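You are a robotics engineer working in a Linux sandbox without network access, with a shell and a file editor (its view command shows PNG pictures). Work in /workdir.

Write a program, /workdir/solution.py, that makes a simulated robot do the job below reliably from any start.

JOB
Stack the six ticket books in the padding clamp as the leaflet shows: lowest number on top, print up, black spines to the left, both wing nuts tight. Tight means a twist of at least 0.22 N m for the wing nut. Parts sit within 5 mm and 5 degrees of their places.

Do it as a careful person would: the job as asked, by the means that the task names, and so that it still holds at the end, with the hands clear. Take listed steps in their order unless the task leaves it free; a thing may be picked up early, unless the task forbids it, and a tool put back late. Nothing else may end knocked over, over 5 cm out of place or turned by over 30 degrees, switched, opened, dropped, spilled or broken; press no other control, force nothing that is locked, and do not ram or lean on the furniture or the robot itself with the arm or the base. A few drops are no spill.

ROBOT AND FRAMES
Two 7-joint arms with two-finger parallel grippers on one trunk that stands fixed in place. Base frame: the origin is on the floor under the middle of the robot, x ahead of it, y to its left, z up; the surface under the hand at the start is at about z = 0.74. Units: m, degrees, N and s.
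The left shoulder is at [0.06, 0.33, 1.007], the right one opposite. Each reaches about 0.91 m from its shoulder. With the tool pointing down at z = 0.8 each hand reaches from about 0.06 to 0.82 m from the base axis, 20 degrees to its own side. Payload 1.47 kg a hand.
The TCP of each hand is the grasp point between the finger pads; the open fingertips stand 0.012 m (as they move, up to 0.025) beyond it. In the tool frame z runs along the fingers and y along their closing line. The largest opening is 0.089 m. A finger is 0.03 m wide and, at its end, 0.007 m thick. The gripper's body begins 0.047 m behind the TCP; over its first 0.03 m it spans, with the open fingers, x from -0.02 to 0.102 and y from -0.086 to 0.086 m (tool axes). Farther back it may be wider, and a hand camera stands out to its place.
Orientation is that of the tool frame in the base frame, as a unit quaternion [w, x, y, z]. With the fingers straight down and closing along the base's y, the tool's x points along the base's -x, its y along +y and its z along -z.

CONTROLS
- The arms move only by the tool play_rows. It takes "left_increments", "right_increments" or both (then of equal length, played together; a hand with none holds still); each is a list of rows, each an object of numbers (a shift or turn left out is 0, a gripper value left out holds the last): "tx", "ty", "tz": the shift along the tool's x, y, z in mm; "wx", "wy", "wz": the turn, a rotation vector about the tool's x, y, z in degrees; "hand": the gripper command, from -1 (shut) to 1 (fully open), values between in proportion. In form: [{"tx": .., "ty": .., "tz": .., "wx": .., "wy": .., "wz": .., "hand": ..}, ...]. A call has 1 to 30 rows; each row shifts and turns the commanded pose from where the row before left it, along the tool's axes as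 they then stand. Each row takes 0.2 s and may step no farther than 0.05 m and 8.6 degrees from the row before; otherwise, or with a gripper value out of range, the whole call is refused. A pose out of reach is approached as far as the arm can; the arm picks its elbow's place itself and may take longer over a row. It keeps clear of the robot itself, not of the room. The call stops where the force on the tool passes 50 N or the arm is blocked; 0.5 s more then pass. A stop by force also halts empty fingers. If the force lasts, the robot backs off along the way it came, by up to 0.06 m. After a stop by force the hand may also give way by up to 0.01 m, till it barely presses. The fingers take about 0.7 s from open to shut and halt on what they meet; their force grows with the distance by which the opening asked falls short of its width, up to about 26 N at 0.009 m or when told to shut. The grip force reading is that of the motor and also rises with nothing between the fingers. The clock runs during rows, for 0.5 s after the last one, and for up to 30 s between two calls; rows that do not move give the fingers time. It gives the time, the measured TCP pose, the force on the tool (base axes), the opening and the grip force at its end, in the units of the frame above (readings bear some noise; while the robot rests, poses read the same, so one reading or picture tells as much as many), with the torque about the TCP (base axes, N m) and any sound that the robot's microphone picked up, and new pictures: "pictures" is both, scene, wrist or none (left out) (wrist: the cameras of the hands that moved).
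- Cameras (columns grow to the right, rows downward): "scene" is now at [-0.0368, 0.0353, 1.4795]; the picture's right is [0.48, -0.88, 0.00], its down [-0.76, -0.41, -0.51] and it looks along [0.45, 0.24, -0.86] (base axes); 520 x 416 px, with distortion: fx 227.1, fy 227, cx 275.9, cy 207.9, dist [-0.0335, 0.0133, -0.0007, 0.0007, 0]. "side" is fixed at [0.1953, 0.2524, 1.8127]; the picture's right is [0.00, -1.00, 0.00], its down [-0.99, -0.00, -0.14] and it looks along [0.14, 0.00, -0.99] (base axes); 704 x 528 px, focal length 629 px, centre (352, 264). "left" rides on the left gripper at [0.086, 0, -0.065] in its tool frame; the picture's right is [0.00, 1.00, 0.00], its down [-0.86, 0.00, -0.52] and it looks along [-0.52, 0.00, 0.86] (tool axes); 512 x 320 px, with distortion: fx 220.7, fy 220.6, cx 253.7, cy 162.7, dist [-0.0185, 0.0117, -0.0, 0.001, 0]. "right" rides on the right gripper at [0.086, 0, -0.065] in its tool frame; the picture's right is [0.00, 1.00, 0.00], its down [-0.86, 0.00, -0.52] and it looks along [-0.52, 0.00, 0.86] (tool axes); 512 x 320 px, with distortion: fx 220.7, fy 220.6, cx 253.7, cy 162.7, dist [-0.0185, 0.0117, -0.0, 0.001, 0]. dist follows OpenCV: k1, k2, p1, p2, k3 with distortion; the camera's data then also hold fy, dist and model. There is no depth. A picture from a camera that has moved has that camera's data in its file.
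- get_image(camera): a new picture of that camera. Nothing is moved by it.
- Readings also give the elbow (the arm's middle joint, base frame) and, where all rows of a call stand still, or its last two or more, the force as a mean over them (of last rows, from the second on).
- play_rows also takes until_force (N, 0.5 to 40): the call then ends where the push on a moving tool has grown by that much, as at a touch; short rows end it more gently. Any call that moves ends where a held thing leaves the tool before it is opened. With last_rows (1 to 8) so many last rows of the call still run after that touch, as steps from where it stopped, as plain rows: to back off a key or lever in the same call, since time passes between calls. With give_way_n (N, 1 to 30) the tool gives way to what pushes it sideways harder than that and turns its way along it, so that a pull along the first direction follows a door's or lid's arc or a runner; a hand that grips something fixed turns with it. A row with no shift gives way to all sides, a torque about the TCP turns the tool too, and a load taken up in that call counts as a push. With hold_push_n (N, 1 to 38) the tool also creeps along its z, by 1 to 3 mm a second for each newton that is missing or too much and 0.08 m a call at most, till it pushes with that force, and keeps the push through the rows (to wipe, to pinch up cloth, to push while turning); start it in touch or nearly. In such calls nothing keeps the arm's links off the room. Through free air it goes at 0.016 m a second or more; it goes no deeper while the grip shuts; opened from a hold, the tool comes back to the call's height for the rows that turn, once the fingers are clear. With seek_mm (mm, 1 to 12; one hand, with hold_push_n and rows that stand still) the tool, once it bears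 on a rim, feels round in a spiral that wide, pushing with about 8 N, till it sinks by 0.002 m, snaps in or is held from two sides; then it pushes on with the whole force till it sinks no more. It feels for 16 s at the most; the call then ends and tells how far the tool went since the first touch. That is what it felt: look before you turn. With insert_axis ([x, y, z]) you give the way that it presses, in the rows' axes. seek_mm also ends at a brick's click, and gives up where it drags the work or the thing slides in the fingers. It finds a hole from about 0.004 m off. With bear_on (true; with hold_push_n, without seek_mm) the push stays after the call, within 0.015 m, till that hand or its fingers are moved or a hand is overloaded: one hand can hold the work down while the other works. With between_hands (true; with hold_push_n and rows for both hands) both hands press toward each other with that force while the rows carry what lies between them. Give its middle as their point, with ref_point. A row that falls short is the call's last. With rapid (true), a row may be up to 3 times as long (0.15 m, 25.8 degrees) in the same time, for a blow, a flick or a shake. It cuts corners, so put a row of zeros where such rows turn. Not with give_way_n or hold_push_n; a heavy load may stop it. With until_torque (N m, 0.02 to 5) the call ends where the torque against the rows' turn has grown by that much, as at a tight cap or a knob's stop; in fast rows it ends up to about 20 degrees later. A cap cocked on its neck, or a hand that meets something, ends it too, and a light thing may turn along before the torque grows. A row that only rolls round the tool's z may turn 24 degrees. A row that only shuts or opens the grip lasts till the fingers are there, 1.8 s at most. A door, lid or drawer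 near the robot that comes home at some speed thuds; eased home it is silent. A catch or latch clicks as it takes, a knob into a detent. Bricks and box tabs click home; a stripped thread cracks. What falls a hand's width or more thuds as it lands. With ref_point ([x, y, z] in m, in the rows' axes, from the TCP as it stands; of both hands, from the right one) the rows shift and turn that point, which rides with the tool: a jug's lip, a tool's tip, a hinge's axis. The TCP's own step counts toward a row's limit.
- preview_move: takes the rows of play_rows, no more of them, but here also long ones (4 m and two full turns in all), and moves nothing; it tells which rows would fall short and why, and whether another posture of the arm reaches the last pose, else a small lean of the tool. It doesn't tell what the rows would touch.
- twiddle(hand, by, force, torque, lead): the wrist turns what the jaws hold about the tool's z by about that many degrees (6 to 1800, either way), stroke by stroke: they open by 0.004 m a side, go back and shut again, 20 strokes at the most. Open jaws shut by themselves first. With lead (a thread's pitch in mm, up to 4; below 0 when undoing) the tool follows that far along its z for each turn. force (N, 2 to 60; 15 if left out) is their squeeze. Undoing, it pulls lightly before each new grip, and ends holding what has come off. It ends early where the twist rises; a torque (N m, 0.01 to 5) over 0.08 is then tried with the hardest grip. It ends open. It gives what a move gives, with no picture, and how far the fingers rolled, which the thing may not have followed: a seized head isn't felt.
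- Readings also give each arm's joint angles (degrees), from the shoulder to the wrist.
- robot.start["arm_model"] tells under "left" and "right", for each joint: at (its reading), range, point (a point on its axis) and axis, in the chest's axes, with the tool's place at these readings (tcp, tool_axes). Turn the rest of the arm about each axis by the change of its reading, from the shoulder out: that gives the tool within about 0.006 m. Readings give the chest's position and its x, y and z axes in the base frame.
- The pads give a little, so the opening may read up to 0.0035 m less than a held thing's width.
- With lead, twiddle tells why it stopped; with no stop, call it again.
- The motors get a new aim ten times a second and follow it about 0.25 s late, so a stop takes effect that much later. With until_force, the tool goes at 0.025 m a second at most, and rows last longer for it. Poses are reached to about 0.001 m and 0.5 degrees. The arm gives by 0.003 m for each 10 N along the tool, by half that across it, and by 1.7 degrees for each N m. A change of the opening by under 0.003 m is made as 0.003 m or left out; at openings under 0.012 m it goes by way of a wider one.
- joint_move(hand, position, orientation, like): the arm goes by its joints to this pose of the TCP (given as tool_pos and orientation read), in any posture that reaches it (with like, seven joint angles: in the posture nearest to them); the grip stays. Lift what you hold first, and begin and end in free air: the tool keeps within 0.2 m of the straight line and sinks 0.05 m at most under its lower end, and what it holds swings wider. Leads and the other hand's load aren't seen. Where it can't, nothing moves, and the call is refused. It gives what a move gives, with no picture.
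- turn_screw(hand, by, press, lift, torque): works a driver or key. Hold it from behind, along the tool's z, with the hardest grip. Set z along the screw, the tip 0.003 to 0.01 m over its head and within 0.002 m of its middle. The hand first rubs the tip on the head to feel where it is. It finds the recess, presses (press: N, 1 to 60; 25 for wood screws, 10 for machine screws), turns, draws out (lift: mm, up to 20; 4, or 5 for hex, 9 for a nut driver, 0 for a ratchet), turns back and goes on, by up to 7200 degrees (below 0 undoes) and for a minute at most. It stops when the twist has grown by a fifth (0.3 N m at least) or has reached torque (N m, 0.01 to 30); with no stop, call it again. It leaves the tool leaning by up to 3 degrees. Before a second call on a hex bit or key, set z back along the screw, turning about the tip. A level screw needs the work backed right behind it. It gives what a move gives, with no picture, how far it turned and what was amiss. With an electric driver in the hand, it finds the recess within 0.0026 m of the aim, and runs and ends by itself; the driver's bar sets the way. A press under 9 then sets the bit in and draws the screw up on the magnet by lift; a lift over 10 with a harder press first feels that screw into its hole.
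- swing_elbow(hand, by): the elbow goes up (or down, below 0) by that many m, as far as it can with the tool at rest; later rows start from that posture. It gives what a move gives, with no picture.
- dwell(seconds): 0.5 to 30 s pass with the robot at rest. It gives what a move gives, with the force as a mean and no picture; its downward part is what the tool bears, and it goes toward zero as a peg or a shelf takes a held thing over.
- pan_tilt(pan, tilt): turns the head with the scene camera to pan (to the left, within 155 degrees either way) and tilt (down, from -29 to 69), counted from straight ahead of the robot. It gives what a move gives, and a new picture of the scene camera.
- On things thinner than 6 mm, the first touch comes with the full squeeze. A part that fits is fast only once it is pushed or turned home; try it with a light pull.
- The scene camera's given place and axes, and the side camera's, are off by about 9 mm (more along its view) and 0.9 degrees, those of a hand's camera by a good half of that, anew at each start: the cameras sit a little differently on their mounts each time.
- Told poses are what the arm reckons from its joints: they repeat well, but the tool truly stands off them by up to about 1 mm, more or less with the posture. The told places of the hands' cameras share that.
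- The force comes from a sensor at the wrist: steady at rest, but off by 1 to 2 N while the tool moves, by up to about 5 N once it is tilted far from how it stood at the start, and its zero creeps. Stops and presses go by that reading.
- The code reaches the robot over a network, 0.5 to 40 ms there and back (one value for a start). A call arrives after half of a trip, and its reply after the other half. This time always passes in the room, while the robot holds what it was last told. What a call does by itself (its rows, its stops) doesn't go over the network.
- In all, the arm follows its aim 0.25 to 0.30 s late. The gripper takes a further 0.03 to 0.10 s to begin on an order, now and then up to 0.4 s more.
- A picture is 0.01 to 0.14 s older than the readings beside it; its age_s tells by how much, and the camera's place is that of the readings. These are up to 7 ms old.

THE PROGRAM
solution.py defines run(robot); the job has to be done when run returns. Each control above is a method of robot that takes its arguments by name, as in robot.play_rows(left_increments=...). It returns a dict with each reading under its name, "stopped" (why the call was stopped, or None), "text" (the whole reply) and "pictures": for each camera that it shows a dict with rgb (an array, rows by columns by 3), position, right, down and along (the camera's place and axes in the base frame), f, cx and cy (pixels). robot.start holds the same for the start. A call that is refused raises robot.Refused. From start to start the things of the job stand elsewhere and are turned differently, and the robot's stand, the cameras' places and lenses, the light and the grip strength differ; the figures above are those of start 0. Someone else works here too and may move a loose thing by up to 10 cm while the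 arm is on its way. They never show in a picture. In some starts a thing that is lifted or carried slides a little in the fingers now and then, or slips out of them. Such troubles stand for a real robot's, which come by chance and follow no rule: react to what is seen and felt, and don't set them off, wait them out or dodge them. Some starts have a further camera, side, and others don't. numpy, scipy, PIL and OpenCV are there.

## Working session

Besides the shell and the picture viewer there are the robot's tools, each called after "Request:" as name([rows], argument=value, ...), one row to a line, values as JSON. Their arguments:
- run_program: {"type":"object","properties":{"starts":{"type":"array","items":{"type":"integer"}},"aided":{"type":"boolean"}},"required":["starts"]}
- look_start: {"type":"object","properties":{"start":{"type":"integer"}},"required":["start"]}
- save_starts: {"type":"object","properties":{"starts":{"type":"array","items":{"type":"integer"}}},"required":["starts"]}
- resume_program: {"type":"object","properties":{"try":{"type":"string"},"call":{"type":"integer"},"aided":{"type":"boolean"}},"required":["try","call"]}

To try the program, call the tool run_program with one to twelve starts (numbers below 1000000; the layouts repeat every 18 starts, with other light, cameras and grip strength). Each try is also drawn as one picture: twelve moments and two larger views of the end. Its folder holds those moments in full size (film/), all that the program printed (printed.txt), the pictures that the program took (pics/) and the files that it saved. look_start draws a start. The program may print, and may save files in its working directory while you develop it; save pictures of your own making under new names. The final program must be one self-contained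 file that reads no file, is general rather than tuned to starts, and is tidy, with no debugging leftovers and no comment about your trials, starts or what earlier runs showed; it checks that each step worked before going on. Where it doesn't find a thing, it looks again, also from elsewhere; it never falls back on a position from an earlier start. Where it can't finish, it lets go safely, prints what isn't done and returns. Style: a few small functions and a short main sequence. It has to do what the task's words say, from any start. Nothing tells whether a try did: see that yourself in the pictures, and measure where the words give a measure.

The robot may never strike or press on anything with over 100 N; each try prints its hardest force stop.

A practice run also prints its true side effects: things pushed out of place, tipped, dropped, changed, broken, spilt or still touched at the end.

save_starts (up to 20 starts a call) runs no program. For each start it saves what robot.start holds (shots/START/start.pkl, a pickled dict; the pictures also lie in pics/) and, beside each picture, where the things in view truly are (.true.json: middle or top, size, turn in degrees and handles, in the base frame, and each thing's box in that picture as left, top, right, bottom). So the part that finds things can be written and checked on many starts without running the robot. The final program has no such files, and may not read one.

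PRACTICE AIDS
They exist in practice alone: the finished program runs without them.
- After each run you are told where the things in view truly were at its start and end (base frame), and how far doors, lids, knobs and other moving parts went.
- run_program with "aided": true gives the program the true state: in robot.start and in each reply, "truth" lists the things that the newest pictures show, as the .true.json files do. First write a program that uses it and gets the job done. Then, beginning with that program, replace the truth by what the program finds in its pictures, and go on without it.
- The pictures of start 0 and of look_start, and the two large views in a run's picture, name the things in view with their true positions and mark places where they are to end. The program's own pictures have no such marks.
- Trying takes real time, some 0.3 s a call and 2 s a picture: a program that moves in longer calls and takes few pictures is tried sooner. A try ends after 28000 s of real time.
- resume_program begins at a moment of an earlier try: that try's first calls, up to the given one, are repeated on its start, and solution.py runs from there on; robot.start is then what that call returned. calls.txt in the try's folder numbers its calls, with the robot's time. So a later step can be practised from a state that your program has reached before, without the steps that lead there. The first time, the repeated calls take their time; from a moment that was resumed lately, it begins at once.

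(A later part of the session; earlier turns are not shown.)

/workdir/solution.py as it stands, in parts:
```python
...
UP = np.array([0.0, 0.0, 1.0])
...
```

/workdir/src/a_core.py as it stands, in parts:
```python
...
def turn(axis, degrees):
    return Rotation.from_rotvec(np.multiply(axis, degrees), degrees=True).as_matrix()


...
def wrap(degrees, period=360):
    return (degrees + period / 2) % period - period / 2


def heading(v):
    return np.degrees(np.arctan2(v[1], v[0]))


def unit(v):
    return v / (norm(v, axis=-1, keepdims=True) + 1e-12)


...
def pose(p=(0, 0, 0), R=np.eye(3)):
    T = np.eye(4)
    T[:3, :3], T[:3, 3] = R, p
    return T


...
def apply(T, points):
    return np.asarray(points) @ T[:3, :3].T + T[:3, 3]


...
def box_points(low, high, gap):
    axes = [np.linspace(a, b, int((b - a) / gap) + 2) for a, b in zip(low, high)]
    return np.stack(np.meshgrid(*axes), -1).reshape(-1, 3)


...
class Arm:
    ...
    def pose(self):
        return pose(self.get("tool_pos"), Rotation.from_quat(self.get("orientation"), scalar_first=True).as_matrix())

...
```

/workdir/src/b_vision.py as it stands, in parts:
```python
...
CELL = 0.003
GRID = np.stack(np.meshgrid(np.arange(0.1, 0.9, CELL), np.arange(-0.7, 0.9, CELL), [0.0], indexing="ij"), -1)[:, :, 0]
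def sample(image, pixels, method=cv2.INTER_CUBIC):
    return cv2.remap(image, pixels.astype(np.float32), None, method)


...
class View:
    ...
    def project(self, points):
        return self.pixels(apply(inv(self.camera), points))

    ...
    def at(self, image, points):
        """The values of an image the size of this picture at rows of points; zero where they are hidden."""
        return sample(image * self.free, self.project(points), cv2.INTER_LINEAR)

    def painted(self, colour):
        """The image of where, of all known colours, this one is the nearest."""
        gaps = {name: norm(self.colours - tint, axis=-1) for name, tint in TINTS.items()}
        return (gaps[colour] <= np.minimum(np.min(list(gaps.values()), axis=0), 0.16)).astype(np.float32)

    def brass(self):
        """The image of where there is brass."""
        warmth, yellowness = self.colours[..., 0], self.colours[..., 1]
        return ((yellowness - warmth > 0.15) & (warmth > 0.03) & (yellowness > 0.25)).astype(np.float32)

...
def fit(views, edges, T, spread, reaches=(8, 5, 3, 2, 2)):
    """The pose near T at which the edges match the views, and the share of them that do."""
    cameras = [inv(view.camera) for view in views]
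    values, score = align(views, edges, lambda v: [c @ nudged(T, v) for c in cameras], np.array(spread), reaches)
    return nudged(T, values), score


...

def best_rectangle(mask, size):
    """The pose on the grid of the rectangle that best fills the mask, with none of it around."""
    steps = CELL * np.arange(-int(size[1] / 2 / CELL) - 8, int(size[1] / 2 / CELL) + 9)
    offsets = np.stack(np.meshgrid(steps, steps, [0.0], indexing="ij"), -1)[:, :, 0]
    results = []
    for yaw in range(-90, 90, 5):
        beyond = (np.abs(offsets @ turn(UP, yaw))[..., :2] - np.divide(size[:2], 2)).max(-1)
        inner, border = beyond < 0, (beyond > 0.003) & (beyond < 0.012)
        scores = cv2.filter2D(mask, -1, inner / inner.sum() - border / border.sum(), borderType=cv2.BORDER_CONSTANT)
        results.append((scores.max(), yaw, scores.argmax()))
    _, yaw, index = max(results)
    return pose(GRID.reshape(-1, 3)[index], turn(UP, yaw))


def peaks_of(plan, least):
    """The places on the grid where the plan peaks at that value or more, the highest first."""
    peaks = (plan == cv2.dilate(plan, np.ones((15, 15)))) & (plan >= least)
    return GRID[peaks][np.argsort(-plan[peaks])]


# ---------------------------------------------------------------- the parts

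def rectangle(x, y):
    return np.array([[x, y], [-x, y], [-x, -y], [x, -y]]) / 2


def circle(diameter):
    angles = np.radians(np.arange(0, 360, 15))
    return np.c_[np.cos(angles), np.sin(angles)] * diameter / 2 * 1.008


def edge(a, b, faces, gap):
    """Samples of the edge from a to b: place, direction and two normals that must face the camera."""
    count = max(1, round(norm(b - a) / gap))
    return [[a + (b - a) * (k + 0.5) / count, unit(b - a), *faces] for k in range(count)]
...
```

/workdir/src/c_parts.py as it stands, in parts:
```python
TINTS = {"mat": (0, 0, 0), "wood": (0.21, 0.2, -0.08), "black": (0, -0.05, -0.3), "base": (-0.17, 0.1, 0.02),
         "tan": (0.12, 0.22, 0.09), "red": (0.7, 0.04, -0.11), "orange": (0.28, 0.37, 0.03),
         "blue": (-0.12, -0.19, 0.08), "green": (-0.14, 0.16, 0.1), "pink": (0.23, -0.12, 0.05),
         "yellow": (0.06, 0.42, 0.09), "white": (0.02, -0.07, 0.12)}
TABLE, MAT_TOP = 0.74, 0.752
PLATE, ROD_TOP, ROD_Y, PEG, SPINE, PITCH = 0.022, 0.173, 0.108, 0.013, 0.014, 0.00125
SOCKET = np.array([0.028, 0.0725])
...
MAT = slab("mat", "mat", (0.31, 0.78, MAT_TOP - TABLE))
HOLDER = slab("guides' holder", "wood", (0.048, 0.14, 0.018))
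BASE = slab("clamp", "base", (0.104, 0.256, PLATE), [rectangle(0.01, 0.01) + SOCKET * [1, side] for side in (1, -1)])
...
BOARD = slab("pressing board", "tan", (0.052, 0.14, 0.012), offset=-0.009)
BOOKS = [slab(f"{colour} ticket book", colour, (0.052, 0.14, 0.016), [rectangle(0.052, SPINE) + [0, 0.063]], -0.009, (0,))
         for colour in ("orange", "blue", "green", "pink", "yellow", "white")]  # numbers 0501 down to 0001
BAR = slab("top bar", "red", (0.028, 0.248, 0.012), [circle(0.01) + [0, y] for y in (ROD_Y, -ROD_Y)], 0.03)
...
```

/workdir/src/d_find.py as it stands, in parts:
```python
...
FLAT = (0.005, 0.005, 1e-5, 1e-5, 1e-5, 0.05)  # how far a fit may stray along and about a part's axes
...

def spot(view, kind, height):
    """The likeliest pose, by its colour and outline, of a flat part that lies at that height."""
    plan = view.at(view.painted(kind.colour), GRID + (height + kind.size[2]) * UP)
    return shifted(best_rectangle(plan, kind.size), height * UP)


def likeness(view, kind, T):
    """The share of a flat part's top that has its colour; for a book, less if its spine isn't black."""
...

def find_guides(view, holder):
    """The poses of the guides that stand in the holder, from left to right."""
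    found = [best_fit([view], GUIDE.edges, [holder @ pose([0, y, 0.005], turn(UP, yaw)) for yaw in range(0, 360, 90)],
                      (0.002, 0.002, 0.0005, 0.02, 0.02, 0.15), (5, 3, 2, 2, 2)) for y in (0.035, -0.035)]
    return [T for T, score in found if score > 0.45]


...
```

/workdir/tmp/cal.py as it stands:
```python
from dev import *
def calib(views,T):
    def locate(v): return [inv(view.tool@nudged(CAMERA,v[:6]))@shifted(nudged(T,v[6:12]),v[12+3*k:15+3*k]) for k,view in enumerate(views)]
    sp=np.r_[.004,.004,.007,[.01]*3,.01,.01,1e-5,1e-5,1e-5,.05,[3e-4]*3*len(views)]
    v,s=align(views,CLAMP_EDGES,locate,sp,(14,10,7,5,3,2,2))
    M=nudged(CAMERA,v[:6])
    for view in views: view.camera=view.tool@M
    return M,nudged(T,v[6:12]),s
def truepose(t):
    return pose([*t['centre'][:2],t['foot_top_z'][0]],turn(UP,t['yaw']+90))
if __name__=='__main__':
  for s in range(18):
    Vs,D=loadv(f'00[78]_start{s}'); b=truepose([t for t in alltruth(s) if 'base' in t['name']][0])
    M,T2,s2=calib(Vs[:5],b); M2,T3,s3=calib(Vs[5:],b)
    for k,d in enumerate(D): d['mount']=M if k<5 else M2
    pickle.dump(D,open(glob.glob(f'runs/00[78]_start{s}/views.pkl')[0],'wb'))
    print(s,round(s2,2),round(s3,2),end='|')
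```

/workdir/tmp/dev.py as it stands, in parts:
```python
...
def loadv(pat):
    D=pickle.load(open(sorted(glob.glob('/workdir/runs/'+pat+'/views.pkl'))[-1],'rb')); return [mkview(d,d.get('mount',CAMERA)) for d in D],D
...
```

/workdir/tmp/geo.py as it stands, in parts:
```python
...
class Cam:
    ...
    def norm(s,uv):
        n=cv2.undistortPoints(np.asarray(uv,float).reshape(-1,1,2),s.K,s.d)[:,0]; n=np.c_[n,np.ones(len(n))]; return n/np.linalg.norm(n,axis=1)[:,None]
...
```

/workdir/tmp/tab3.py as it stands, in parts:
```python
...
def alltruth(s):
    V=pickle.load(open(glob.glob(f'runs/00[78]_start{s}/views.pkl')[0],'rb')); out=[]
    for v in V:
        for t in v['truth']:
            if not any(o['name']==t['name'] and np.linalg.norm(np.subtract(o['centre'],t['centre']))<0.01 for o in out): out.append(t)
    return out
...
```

View /workdir/tmp/a.png

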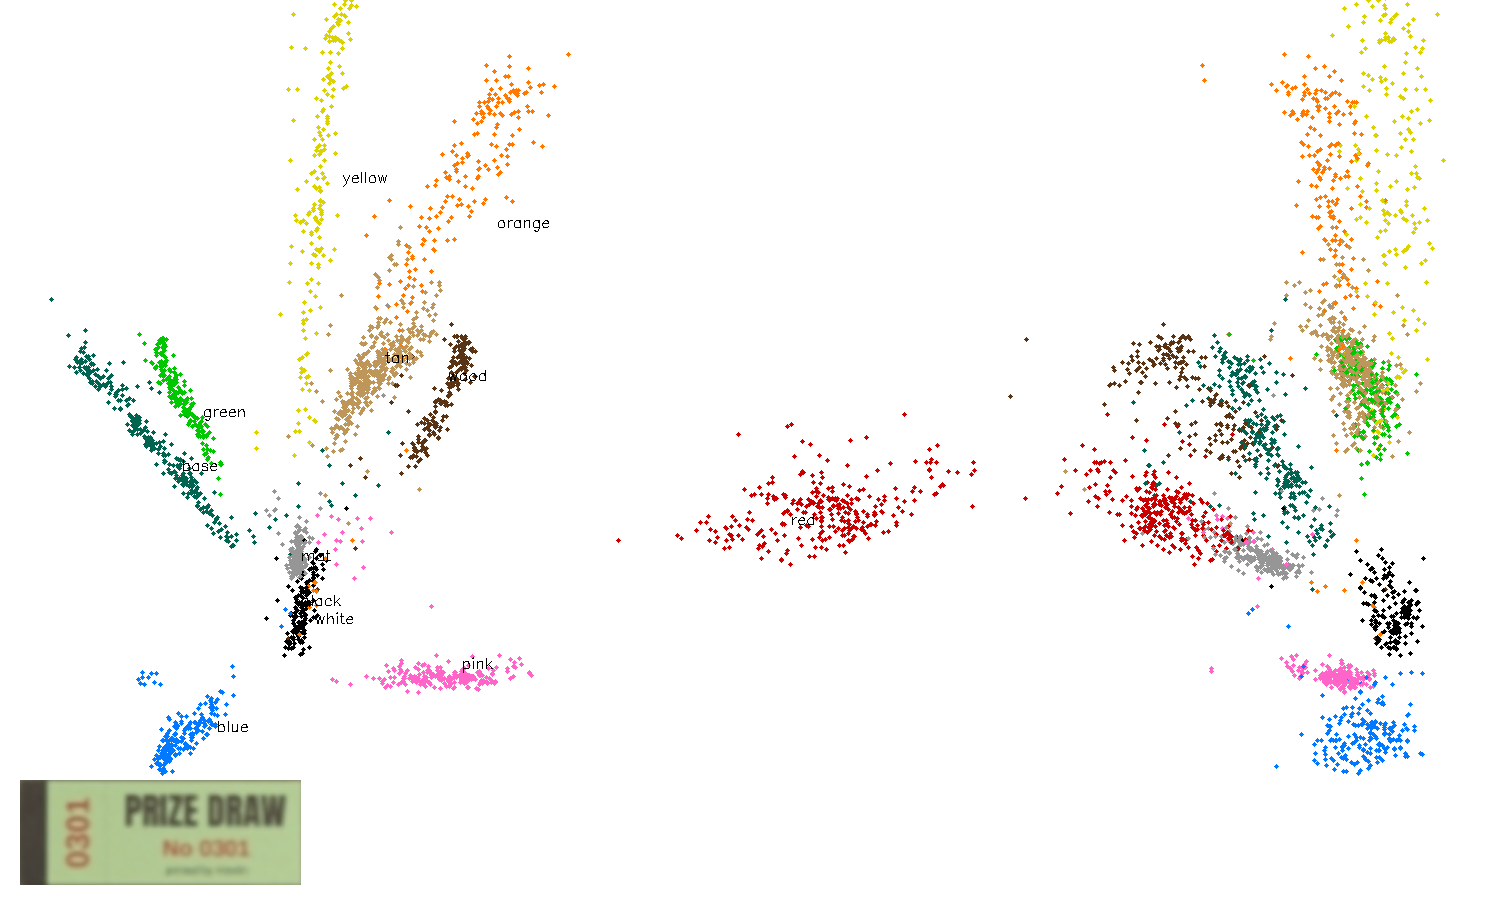

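```bash
cd /workdir && python - <<'E'
s=open('/workdir/src/c_parts.py').read()
i=s.index('TINTS = ');j=s.index('TABLE, MAT_TOP')
s=s[:i]+'''TINTS = {  # each colour in glare and in shade, as relative_colours gives it
    "mat": [(0, -0.015, 0.04), (0, 0.03, -0.08)], "black": [(0.03, -0.03, -0.17), (0, -0.05, -0.45)],
    "wood": [(0.16, 0.1, -0.02), (0.24, 0.25, -0.12)], "tan": [(0.05, 0.14, 0.13), (0.16, 0.26, 0.09)],
    "base": [(-0.1, 0.03, 0.07), (-0.32, 0.23, -0.03)], "red": [(0.5, 0.02, -0.03), (0.95, 0.1, -0.18)],
    "orange": [(0.15, 0.31, 0.09), (0.32, 0.55, 0.05)], "blue": [(-0.11, -0.15, 0.15), (-0.2, -0.23, 0.09)],
    "green": [(-0.12, 0.11, 0.14), (-0.2, 0.24, 0.11)], "pink": [(0.11, -0.13, 0.12), (0.29, -0.13, 0.08)],
    "yellow": [(0, 0.13, 0.15), (0.08, 0.75, 0.11)], "white": [(0.02, 0, 0.14), (0, -0.1, 0.16)]}
'''+s[j:]
s=s.replace('0.013, 0.014, 0.00125','0.013, 0.013, 0.00125').replace('+ [0, 0.063]]','+ [0, 0.0635]]')
open('/workdir/src/c_parts.py','w').write(s)

s=open('/workdir/src/b_vision.py').read()
i=s.index('    def painted');j=s.index('    def brass')
s=s[:i]+'''    def painted(self, colour):
        """The image of where, of all known colours, this one is the nearest."""
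        gaps = {}
        for name, (glare, shade) in TINTS.items():
            offset, line = self.colours - np.float32(glare), np.float32(shade) - np.float32(glare)
            gaps[name] = norm(offset - np.clip(offset @ line / (line @ line), 0, 1)[..., None] * line, axis=-1)
        return (gaps[colour] <= np.minimum(np.min(list(gaps.values()), axis=0), 0.12)).astype(np.float32)

'''+s[j:]
i=s.index('def best_rectangle');j=s.index('# ---------------------------------------------------------------- the parts')
s=s[:i]+'''def peaks_of(plan, least):
    """Where on the grid the plan peaks at that value or more, the highest first."""
    peaks = np.argwhere((plan == cv2.dilate(plan, np.ones((15, 15)))) & (plan >= least))
    return sorted(map(tuple, peaks), key=lambda cell: -plan[cell])


def rectangles(plan, size):
    """Poses on the grid of rectangles that the plan fills, with little of it around; the best first."""
    steps = CELL * np.arange(-int(size[1] / 2 / CELL) - 8, int(size[1] / 2 / CELL) + 9)
    offsets = np.stack(np.meshgrid(steps, steps, [0.0], indexing="ij"), -1)[:, :, 0]
    yaws, scores = range(-90, 90, 5), []
    for yaw in yaws:
        beyond = (np.abs(offsets @ turn(UP, yaw))[..., :2] - np.divide(size[:2], 2)).max(-1)
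        inner, border = beyond < 0, (beyond > 0.003) & (beyond < 0.012)
        scores.append(cv2.filter2D(plan, -1, inner / inner.sum() - border / border.sum(), borderType=cv2.BORDER_CONSTANT))
    best = np.argmax(scores, axis=0)
    return [pose(GRID[cell], turn(UP, yaws[best[cell]])) for cell in peaks_of(np.max(scores, axis=0), 0.2)[:3]]


'''+s[j:]
open('/workdir/src/b_vision.py','w').write(s)

s=open('/workdir/src/d_find.py').read()
i=s.index('def spot(');j=s.index('def find_guides')
s=s[:i]+'''def likeness(view, paint, kind, T):
    """How much the top of a flat part at T looks like its kind: by its colour, a book also by its spine and heading."""
    width, length, height = kind.size
    top = box_points([-0.44 * width, -0.48 * length, height], [0.44 * width, 0.48 * length, height], 0.003)
    share = view.at(paint, apply(T, top)[None]).mean()
    if not kind.name.endswith("book"):
        return share ** 3
    x, y, _ = top.T
    ink = (y > length / 2 - SPINE) + 0.6 * ((abs(x - 0.011) < 0.0075) & (abs(y + 0.023) < 0.04))
    brightness = sample(view.colours, view.project(apply(T, top))[None])[0, :, 2]
    return np.sqrt(share) * max(0, unit(ink.mean() - ink) @ unit(brightness - brightness.mean())) ** 2


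def find_slab(view, kind, heights, least=0.25):
    """The pose of a flat part that lies at one of these heights, or None."""
    paint, found = view.painted(kind.colour), [(least, None)]
    for height in heights:
        for rough in rectangles(view.at(paint, GRID + (height + kind.size[2]) * UP), kind.size):
            for yaw in (0, 180) if kind.name.endswith("book") else (0,):
                for shift in ((0, 0), (0, 0.007), (0, 0.013), (0.005, 0), (-0.005, 0)):
                    start = rough @ pose(R=turn(UP, yaw)) @ pose([*shift, height])
                    T, score = fit([view], kind.edges, start, FLAT, (6, 4, 3, 2, 2))
                    found.append((score * likeness(view, paint, kind, T), T))
    return max(found, key=lambda item: item[0])[1]


'''+s[j:]
open('/workdir/src/d_find.py','w').write(s)
E
cat > tmp/t19.py <<'E'
from cal import *
for s in map(int,sys.argv[1:]):
    Vs,D=loadv(f'00[78]_start{s}'); A=alltruth(s); b=truepose([t for t in A if 'base' in t['name']][0]); v=Vs[0]; t0=time.time()
    o=f'{s}'
    for kind,h,p in((BASE,MAT_TOP,[0,0]),(MAT,TABLE,[.045,0]),(HOLDER,MAT_TOP,[.164,-.235])):
        T=find_slab(v,kind,[h],0)
        o+=f' {kind.colour} '+('NONE' if T is None else f"{norm(T[:2,3]-b[:2,3]-p)*1e3:.0f} {fit([v],kind.edges,T,FLAT,(2,))[1]:.2f} {likeness(v,v.painted(kind.colour),kind,T):.2f}")
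    o+=' |'
    for kind in [BOARD,*BOOKS,BAR]:
        T=find_slab(v,kind,[MAT_TOP],0); c=[t for t in A if t['name']==kind.name]
        if T is None: o+=f' {kind.colour}:NONE'; continue
        m=apply(T,kind.size[2]/2*UP); t=min(c,key=lambda t:norm(m-t['centre'])); e=norm((m-t['centre'])[:2])*1e3; ey=wrap(heading(T[:3,0])-t['yaw']-90,360 if 'book' in kind.name else 180)
        sc=fit([v],kind.edges,T,FLAT,(2,))[1]*likeness(v,v.painted(kind.colour),kind,T)
        o+=f" {kind.colour}:{e:.0f}mm,{ey:.0f}d,{sc:.2f}" if e>3 or abs(ey)>3 else f' {sc:.2f}'
    print(o,f'{time.time()-t0:.0f}s',flush=True)
E
export OMP_NUM_THREADS=1 OPENBLAS_NUM_THREADS=1; (python tmp/t19.py 0 1 2 3 4 5 6 7 8 > tmp/o1.txt & python tmp/t19.py 9 10 11 12 13 14 15 16 17 > tmp/o2.txt; wait); cat tmp/o1.txt tmp/o2.txt
```

```text
Traceback (most recent call last):
  File "/workdir/tmp/t19.py", line 6, in <module>
    T=find_slab(v,kind,[h],0)
  File "<string>", line 518, in find_slab
  File "<string>", line 500, in likeness
  File "<string>", line 303, in at
  File "<string>", line 250, in sample
cv2.error: OpenCV(4.12.0) /io/opencv/modules/imgproc/src/imgwarp.cpp:1713: error: (-215:Assertion failed) dst.cols < SHRT_MAX && dst.rows < SHRT_MAX && src.cols < SHRT_MAX && src.rows < SHRT_MAX in function 'remap'

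Traceback (most recent call last):
  File "/workdir/tmp/t19.py", line 6, in <module>
    T=find_slab(v,kind,[h],0)
  File "<string>", line 518, in find_slab
  File "<string>", line 500, in likeness
  File "<string>", line 303, in at
  File "<string>", line 250, in sample
cv2.error: OpenCV(4.12.0) /io/opencv/modules/imgproc/src/imgwarp.cpp:1713: error: (-215:Assertion failed) dst.cols < SHRT_MAX && dst.rows < SHRT_MAX && src.cols < SHRT_MAX && src.rows < SHRT_MAX in function 'remap'
```

```bash
cd /workdir && ls src tmp runs && wc -l src/* && cat src/a_core.py
```

```text
runs:
002_start7
003_start7
004_start7
005_start5
006_start5
007_start0
007_start1
007_start10
007_start11
007_start2
007_start3
007_start4
007_start5
007_start6
007_start7
007_start8
007_start9
008_start12
008_start13
008_start14
008_start15
008_start16
008_start17
009_start5
010_start5
011_start5
012_start5
013_start5
014_start5
015_start5
016_start5
017_start5
018_start5
019_start5
020_start21
020_start22
020_start25
020_start28
020_start29
020_start35

src:
a_core.py
b_vision.py
c_parts.py
d_find.py

tmp:
a.png
b.png
c.png
cal.py
cal5.pkl
col.py
cr.py
cr2.py
dev.py
fit1.py
gaps.py
geo.py
mont.py
o1.txt
o17.txt
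o18.txt
o2.txt
old_core.py
side0.png
side1.png
side2.png
small.pkl
sv.py
t1.py
t10.py
t11.py
t12.py
t13.py
t14.py
t15.py
t16.py
t17.py
t18.py
t19.py
t2.py
t3.py
t5.py
t6.py
t7.py
t8.py
t9.py
tab.py
tab2.py
tab3.py
v1.py
v2.py
v3.py
v4.py
v5.py
v6.py
v7.py
  240 src/a_core.py
  196 src/b_vision.py
   50 src/c_parts.py
  102 src/d_find.py
  588 total
"""Stacks six ticket books in the padding clamp and tightens its wing nuts.

Poses are 4 x 4 matrices in the robot's base frame, in m. A part's own frame has its origin in the middle
of its underside, x across it and y along it (a book's spine is at +y).
"""
import copy
from collections import namedtuple

import cv2
import numpy as np
from numpy.linalg import inv, norm
from scipy.spatial.transform import Rotation


class Trouble(Exception):
    """A step didn't work."""


# ---------------------------------------------------------------- geometry

X, Y, UP = np.eye(3)


def turn(axis, degrees):
    return Rotation.from_rotvec(np.multiply(axis, degrees), degrees=True).as_matrix()


def rotvec(R):
    return Rotation.from_matrix(R).as_rotvec(degrees=True)


def wrap(degrees, period=360):
    return (degrees + period / 2) % period - period / 2


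def heading(v):
    return np.degrees(np.arctan2(v[1], v[0]))


def unit(v):
    return v / (norm(v, axis=-1, keepdims=True) + 1e-12)


def angle(a, b):
    return np.degrees(np.arccos(np.clip(a @ b, -1, 1)))


def swing(a, b, share=1.0):
    """That share of the shortest rotation that takes the unit vector a to b."""
    return turn(unit(np.cross(a, b)), share * angle(a, b))


def pose(p=(0, 0, 0), R=np.eye(3)):
    T = np.eye(4)
    T[:3, :3], T[:3, 3] = R, p
    return T


def shifted(T, v):
    return pose(T[:3, 3] + v, T[:3, :3])


def nudged(T, change):
    """T after a shift and a turn (in radians) along its own axes."""
    return T @ pose(change[:3], cv2.Rodrigues(change[3:])[0])


def apply(T, points):
    return np.asarray(points) @ T[:3, :3].T + T[:3, 3]


def distance(A, B):
    return norm(A[:3, 3] - B[:3, 3])


def down(yaw, lean=0):
    """Tool axes: fingers down, the camera's side towards yaw, the fingers leaning that way by lean."""
    return turn(UP, yaw) @ np.diag([1.0, -1.0, -1.0]) @ turn(Y, lean)


def yaw_and_lean(T):
    lean = swing(-UP, T[:3, 2])
    return heading(lean.T @ T[:3, 0]), rotvec(lean)


def box_points(low, high, gap):
    axes = [np.linspace(a, b, int((b - a) / gap) + 2) for a, b in zip(low, high)]
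    return np.stack(np.meshgrid(*axes), -1).reshape(-1, 3)


def block(T, size, margin=0.0, gap=1.0):
    """Points that fill a box standing on T."""
    return apply(T, box_points(np.multiply(size, [-0.5, -0.5, 0]) - margin, np.multiply(size, [0.5, 0.5, 1]) + margin, gap))


def outside(points, T, size):
    """How far each point is from a box standing on T; below zero inside it."""
    return (np.abs(apply(inv(T), points) - size[2] / 2 * UP) - np.divide(size, 2)).max(-1)


def clearance(points, boxes):
    return min(outside(points, T, size).min() for T, size in boxes)


# ---------------------------------------------------------------- the arms

OPEN, REACH, WRIST, TRAVEL_HEIGHT = 0.089, 0.67, 160, 0.985
CAMERA = pose([0.086, 0, -0.065], turn(UP, 90) @ turn(X, -31.15))


def fingertip(opening):
    """How far the fingertips stand beyond the TCP; the fingers swing on links."""
    return np.sqrt(0.055 ** 2 - (opening / 2 - 0.009) ** 2) - 0.0308


def finger(opening):
    """Points that fill the finger on the tool's +y side."""
    tip, face = fingertip(opening), opening / 2
    return np.r_[box_points([-0.015, face, tip - 0.006], [0.015, face + 0.008, tip], 0.008),
                 box_points([-0.015, face, tip - 0.04], [0.015, face + 0.015, tip - 0.007], 0.012)]


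def hand(opening):
    """Points that fill the fingers, their links, the gripper's body, the camera and the wrist."""
    side = np.r_[finger(opening), box_points([-0.015, 0, -0.09], [0.015, opening / 2 + 0.04, -0.035], 0.02)]
    return np.r_[side, side * [1, -1, 1], box_points([0.075, -0.013, -0.095], [0.11, 0.013, -0.058], 0.015),
                 box_points([-0.058, -0.045, -0.3], [0.045, 0.045, -0.078], 0.035)]


def vantage(target, yaw, lean, away):
    """The tool pose from which the camera sees target a little above the picture's middle."""
    camera = pose(R=down(yaw, lean)) @ CAMERA
    return pose(target - apply(camera, [0, -0.1 * away, away]), down(yaw, lean))


class Arm:
    """One arm. It keeps track of the commanded pose, since rows count from there."""

    def __init__(self, robot, side):
        self.robot, self.side, self.reading = robot, side, robot.start
        self.shoulder = np.add(robot.start["chest position"], robot.start["arm_model"][side]["point"][0])
        self.outward = np.sign(self.shoulder[1])
        self.mount, self.aim, self.hang = CAMERA, self.pose, 0.0
        about = self.bearing(self.aim) + self.outward * self.get("joint angles")[6]
        self.yaw = about + wrap(yaw_and_lean(self.aim)[0] - about)

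    def get(self, name):
        return self.reading[f"{self.side}_{name}"]

    @property
    def pose(self):
        return pose(self.get("tool_pos"), Rotation.from_quat(self.get("orientation"), scalar_first=True).as_matrix())

    @property
    def opening(self):
        return self.get("width")

    def bearing(self, T):
        return heading(apply(T, -0.25 * UP) - self.shoulder)

    def stretch(self, T):
        return norm((apply(T, -0.25 * UP) - self.shoulder)[:2])

    def twist(self, T):
        return wrap(yaw_and_lean(T)[0] - self.bearing(T))

    def effort(self, T):
        """Near zero for an easy pose; it grows steeply towards the limits of the reach and of the wrist."""
        return (self.stretch(T) / REACH) ** 16 + (0.2 / self.stretch(T)) ** 6 + (self.twist(T) / WRIST) ** 16

    def aloft(self, T):
        """T raised till the hand and its load clear everything, and drawn in to where the arm reaches."""
        excess = max(0, self.stretch(T) - REACH)
        return shifted(T, max(0, TRAVEL_HEIGHT + self.hang - T[2, 3]) * UP - excess * turn(UP, self.bearing(T)) @ X)

    def rows_to(self, T, step, pace=8.4):
        start, yaw0, lean0 = self.aim[:3, 3], self.yaw, yaw_and_lean(self.aim)[1]
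        yaw, lean = self.bearing(T) + self.twist(T), yaw_and_lean(T)[1]
        count = int(max(distance(T, self.aim) / step, (abs(yaw - yaw0) + norm(lean - lean0)) / pace)) + 1
        rows = []
        for s in np.arange(1, count + 1) / count:
            self.yaw = yaw0 + s * (yaw - yaw0)
            after = pose(start + s * (T[:3, 3] - start), turn(lean0 + s * (lean - lean0), 1) @ down(self.yaw))
            change = inv(self.aim) @ after
            values = np.r_[change[:3, 3] * 1000, rotvec(change[:3, :3])]
            rows.append(dict(zip(("tx", "ty", "tz", "wx", "wy", "wz"), values.tolist())))
            self.aim = after
        return rows

    def can_reach(self, T):
        twin = copy.copy(self)
        rows = [row for via in (self.aloft(self.aim), self.aloft(T), T) for row in twin.rows_to(via, 0.2, 30)]
        return not any("fall short" in key for key in self.robot.preview_move(**{f"{self.side}_increments": rows}))

    def play(self, rows, **options):
        """Plays the rows; False if they were stopped or the hand didn't get there."""
        for first in range(0, len(rows), 30):
            self.reading = self.robot.play_rows(**{f"{self.side}_increments": rows[first:first + 30]}, **options)
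            if self.reading["stopped"]:
                break
        error = inv(self.aim) @ self.pose
        shift, twist = error[:3, 3], np.radians(rotvec(error[:3, :3]))
        arrived = not self.reading["stopped"] and norm(shift) < 0.004 and norm(twist) < 0.05
        self.aim = nudged(self.aim, 0.5 * np.r_[shift, twist]) if arrived else self.pose
        self.yaw += wrap(yaw_and_lean(self.aim)[0] - self.yaw)
        return arrived

    def move(self, *poses, step=0.045, opening=None, **options):
        """Goes through the poses; False if it didn't get to the last."""
        rows = [row for T in poses for row in self.rows_to(T, step)]
        if opening is not None:
            rows[0]["hand"] = 2 * opening / OPEN - 1
        return self.play(rows + [{}], **options)

    def feel(self, T, force=3):
        """Goes slowly to T or till the hand meets something. Gives the way that is left, along the tool."""
        self.move(T, step=max(0.004, distance(T, self.aim) / 28), until_force=force)
        return (T[:3, 3] - self.pose[:3, 3]) @ T[:3, 2]

    def travel(self, T, opening=None):
        """Goes up, across and down to T."""
        if not self.move(self.aloft(self.aim), self.aloft(T), T, opening=opening):
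            raise Trouble(f"the {self.side} arm didn't get there: {self.reading['stopped'] or 'out of reach'}")

    def park(self):
        self.move(self.aloft(self.aim), pose(self.shoulder + [0.22, 0.19 * self.outward, 0.04], down(0)))

    def roll(self, degrees, **options):
        """Turns the tool clockwise about its own axis; False if that was stopped."""
        count, halfway = int(abs(degrees) / 23) + 1, self.yaw - degrees / 2
        self.aim = self.aim @ pose(R=turn(UP, degrees))
        done = self.play([{"wz": degrees / count}] * count + [{}], **options)
        self.yaw = halfway + wrap(self.yaw - halfway)
        return done

    def grip(self, opening):
        self.play([{"hand": 2 * opening / OPEN - 1}])

    def look(self):
        return View(self.robot.get_image(camera=self.side)["pictures"][self.side], self)
```

```bash
cd /workdir && cat src/b_vision.py
```

```text
# ---------------------------------------------------------------- pictures

CELL = 0.003
GRID = np.stack(np.meshgrid(np.arange(0.1, 0.9, CELL), np.arange(-0.7, 0.9, CELL), [0.0], indexing="ij"), -1)[:, :, 0]


def sample(image, pixels, method=cv2.INTER_CUBIC):
    return cv2.remap(image, pixels.astype(np.float32), None, method)


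def blur(image, sigma):
    return cv2.GaussianBlur(image, (0, 0), sigma)


def relative_colours(image):
    """Two colour ratios and the brightness, as logarithms, less the mat's: that takes out the light and the cast."""
    red, green, blue = np.moveaxis(np.log(image + 10), -1, 0)
    colours, mat = np.stack([red - green, green - blue, 0.3 * green], -1), np.array([0.03, 0.13, 1.49])
    for radius in (0.14, 0.1, 0.06):
        near = norm(colours - mat, axis=-1) < radius
        mat = np.median(colours[near], axis=0) if near.any() else mat
    return (colours - mat).astype(np.float32)


class View:
    """A hand camera's picture, placed by the tool's pose and the camera's measured mount."""

    def __init__(self, picture, arm):
        self.image = blur(picture["rgb"].astype(np.float32), 0.7)
        self.focal, self.centre = np.array([picture["f"], picture["fy"]]), np.array([picture["cx"], picture["cy"]])
        self.distortion = picture["dist"]
        axes = np.c_[picture["right"], picture["down"], picture["along"]] @ CAMERA[:3, :3].T
        self.tool = pose(arm.get("tool_pos"), Rotation.from_matrix(axes).as_matrix())
        self.camera = self.tool @ arm.mount
        self.colours = relative_colours(self.image)
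        self.free = np.pad(np.ones(np.subtract(self.image.shape[:2], 8), np.uint8), 4)
        self.free = self.without(apply(self.tool, (finger(arm.opening) + link) * [1, side, 1])
                                 for side in (1, -1) for link in ([0, 0, 0], [0, 0.012, -0.025])).free

    def pixels(self, local):
        """Where points, given in the camera's frame, show in the picture."""
        k1, k2, p1, p2, _ = self.distortion
        xy = local[..., :2] / np.maximum(local[..., 2:], 1e-3)
        r2 = np.minimum((xy ** 2).sum(-1, keepdims=True), 4)
        gain = 1 + k1 * r2 + k2 * r2 ** 2 + 2 * (xy @ [p2, p1])[..., None]
        return (xy * gain + r2 * [p2, p1]) * self.focal + self.centre

    def project(self, points):
        return self.pixels(apply(inv(self.camera), points))

    def without(self, bodies):
        """This view, less the parts that the bodies cover; each is given by its corners."""
        view = copy.copy(self)
        view.free = self.free.copy()
        for points in bodies:
            cv2.fillConvexPoly(view.free, cv2.convexHull(self.project(points).clip(-3000, 3000).astype(np.int32)), 0)
        return view

    def at(self, image, points):
        """The values of an image the size of this picture at rows of points; zero where they are hidden."""
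        return sample(image * self.free, self.project(points), cv2.INTER_LINEAR)

    def painted(self, colour):
        """The image of where, of all known colours, this one is the nearest."""
        gaps = {}
        for name, (glare, shade) in TINTS.items():
            offset, line = self.colours - np.float32(glare), np.float32(shade) - np.float32(glare)
            gaps[name] = norm(offset - np.clip(offset @ line / (line @ line), 0, 1)[..., None] * line, axis=-1)
        return (gaps[colour] <= np.minimum(np.min(list(gaps.values()), axis=0), 0.12)).astype(np.float32)

    def brass(self):
        """The image of where there is brass."""
        warmth, yellowness = self.colours[..., 0], self.colours[..., 1]
        return ((yellowness - warmth > 0.15) & (warmth > 0.03) & (yellowness > 0.25)).astype(np.float32)

    def contrast(self):
        """The images of the edges' strength, from 0 to 1, and of their direction, as one of four."""
        dx, dy = cv2.Sobel(self.image, -1, 1, 0), cv2.Sobel(self.image, -1, 0, 1)
        slope = ((dx + 1j * dy) ** 2).sum(-1)
        return np.clip(np.sqrt(abs(slope)) / 48 - 0.17, 0, 1), np.round(np.angle(slope) / (np.pi / 2)) % 4

    def find_edges(self, edges, local, reach):
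        """The edges that show with the model at local, where the picture has them, their normals and weights."""
        points = apply(local, edges[:, 0])
        facing = np.einsum("nkj,nj->nk", edges[:, 2:] @ local[:3, :3].T, points) < 0
        pixels = self.pixels(points)
        shown = facing.all(1) & (sample(self.free, pixels[None], cv2.INTER_NEAREST)[0] > 0)
        if not shown.any():
            return np.zeros((0, 3)), np.zeros((0, 2)), np.zeros((0, 2)), np.zeros(0)
        edges, pixels = edges[shown], pixels[shown]
        normals = unit(self.pixels(apply(local, edges[:, 0] + 1e-4 * edges[:, 1])) - pixels)[:, ::-1] * [1, -1]
        steps = np.arange(-reach - 1, reach + 1.1, 0.5)
        profile = sample(self.image, pixels[:, None] + steps[:, None] * normals[:, None])
        slope = norm(profile[:, 2:] - profile[:, :-2], axis=2)
        before, middle, after, steps = slope[:, :-2], slope[:, 1:-1], slope[:, 2:], steps[2:-2]
        peaks = middle * (middle > before) * (middle >= after)
        best = np.arange(len(peaks)), np.argmax(np.sqrt(peaks) * np.exp(-(steps / reach) ** 2), 1)
        offset = steps[best[1]] + 0.25 * ((before - after) / np.minimum(before + after - 2 * middle, -1e-6))[best]
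        return edges[:, 0], pixels + offset[:, None] * normals, normals, np.minimum(peaks[best] / 10, 1) ** 2


def align(views, edges, locate, spread, reaches):
    """Fits the values that locate turns into the model's pose in each camera. Gives them and the share that fits."""
    def misses(values):
        return np.concatenate([((view.pixels(apply(local, points)) - pixels) * normals).sum(1)
                               for view, local, (points, pixels, normals, _) in zip(views, locate(values), found)])

    values = np.zeros(len(spread))
    for reach in reaches:
        found = [view.find_edges(edges, local, reach) for view, local in zip(views, locate(values))]
        weights, miss = np.concatenate([f[3] for f in found]), misses(values)
        slopes = np.stack([misses(values + 1e-3 * change) - miss for change in np.diag(spread)], 1) * 1e3
        step = np.zeros(len(spread))
        for _ in range(4):
            weighted = slopes.T * weights / (1 + ((miss + slopes @ step) / (reach / 4)) ** 2)
            step = -np.linalg.solve(weighted @ slopes + np.eye(len(spread)), weighted @ miss + values / spread)
        values = values + step * spread
    return values, (weights * np.exp(-misses(values) ** 2)).sum() / max(len(weights), 30)


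def fit(views, edges, T, spread, reaches=(8, 5, 3, 2, 2)):
    """The pose near T at which the edges match the views, and the share of them that do."""
    cameras = [inv(view.camera) for view in views]
    values, score = align(views, edges, lambda v: [c @ nudged(T, v) for c in cameras], np.array(spread), reaches)
    return nudged(T, values), score


def best_fit(views, edges, starts, spread, reaches=(8, 5, 3, 2, 2)):
    return max((fit(views, edges, T, spread, reaches) for T in starts), key=lambda found: found[1])


def peaks_of(plan, least):
    """Where on the grid the plan peaks at that value or more, the highest first."""
    peaks = np.argwhere((plan == cv2.dilate(plan, np.ones((15, 15)))) & (plan >= least))
    return sorted(map(tuple, peaks), key=lambda cell: -plan[cell])


def rectangles(plan, size):
    """Poses on the grid of rectangles that the plan fills, with little of it around; the best first."""
    steps = CELL * np.arange(-int(size[1] / 2 / CELL) - 8, int(size[1] / 2 / CELL) + 9)
    offsets = np.stack(np.meshgrid(steps, steps, [0.0], indexing="ij"), -1)[:, :, 0]
    yaws, scores = range(-90, 90, 5), []
    for yaw in yaws:
        beyond = (np.abs(offsets @ turn(UP, yaw))[..., :2] - np.divide(size[:2], 2)).max(-1)
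        inner, border = beyond < 0, (beyond > 0.003) & (beyond < 0.012)
        scores.append(cv2.filter2D(plan, -1, inner / inner.sum() - border / border.sum(), borderType=cv2.BORDER_CONSTANT))
    best = np.argmax(scores, axis=0)
    return [pose(GRID[cell], turn(UP, yaws[best[cell]])) for cell in peaks_of(np.max(scores, axis=0), 0.2)[:3]]


# ---------------------------------------------------------------- the parts

def rectangle(x, y):
    return np.array([[x, y], [-x, y], [-x, -y], [x, -y]]) / 2


def circle(diameter):
    angles = np.radians(np.arange(0, 360, 15))
    return np.c_[np.cos(angles), np.sin(angles)] * diameter / 2 * 1.008


def edge(a, b, faces, gap):
    """Samples of the edge from a to b: place, direction and two normals that must face the camera."""
    count = max(1, round(norm(b - a) / gap))
    return [[a + (b - a) * (k + 0.5) / count, unit(b - a), *faces] for k in range(count)]


def sides(polygon, z):
    corners = np.c_[polygon, np.full(len(polygon), z)]
    return zip(corners, np.roll(corners, -1, axis=0))


def mark(polygon, z, facing=UP, gap=0.003):
    """The edges of a hole or a print in a flat face."""
    return np.array([s for a, b in sides(polygon, z) for s in edge(a, b, (facing, facing), gap)])


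def prism(polygon, low, high, gap=0.003):
    """The edges of an upright prism over an anticlockwise polygon."""
    samples = [*mark(polygon, high, UP, gap), *mark(polygon, low, -UP, gap)]
    normals = [unit(np.cross(b - a, UP)) for a, b in sides(polygon, low)]
    for (a, b), normal, before in zip(sides(polygon, low), normals, np.roll(normals, 1, axis=0)):
        rise = (high - low) * UP
        samples += edge(a, b, (UP, normal), gap) + edge(a + rise, b + rise, (-UP, normal), gap)
        samples += edge(a, a + rise, (normal, -before), gap) + edge(a, a + rise, (-normal, before), gap)
    return np.array(samples)


def ring(diameter, bore, height):
    return np.r_[prism(circle(diameter), 0, height), mark(circle(bore), height), mark(circle(bore), 0, -UP)]


def placed(T, edges):
    return np.concatenate([apply(T, edges[:, :1]), edges[:, 1:] @ T[:3, :3].T], axis=1)
```

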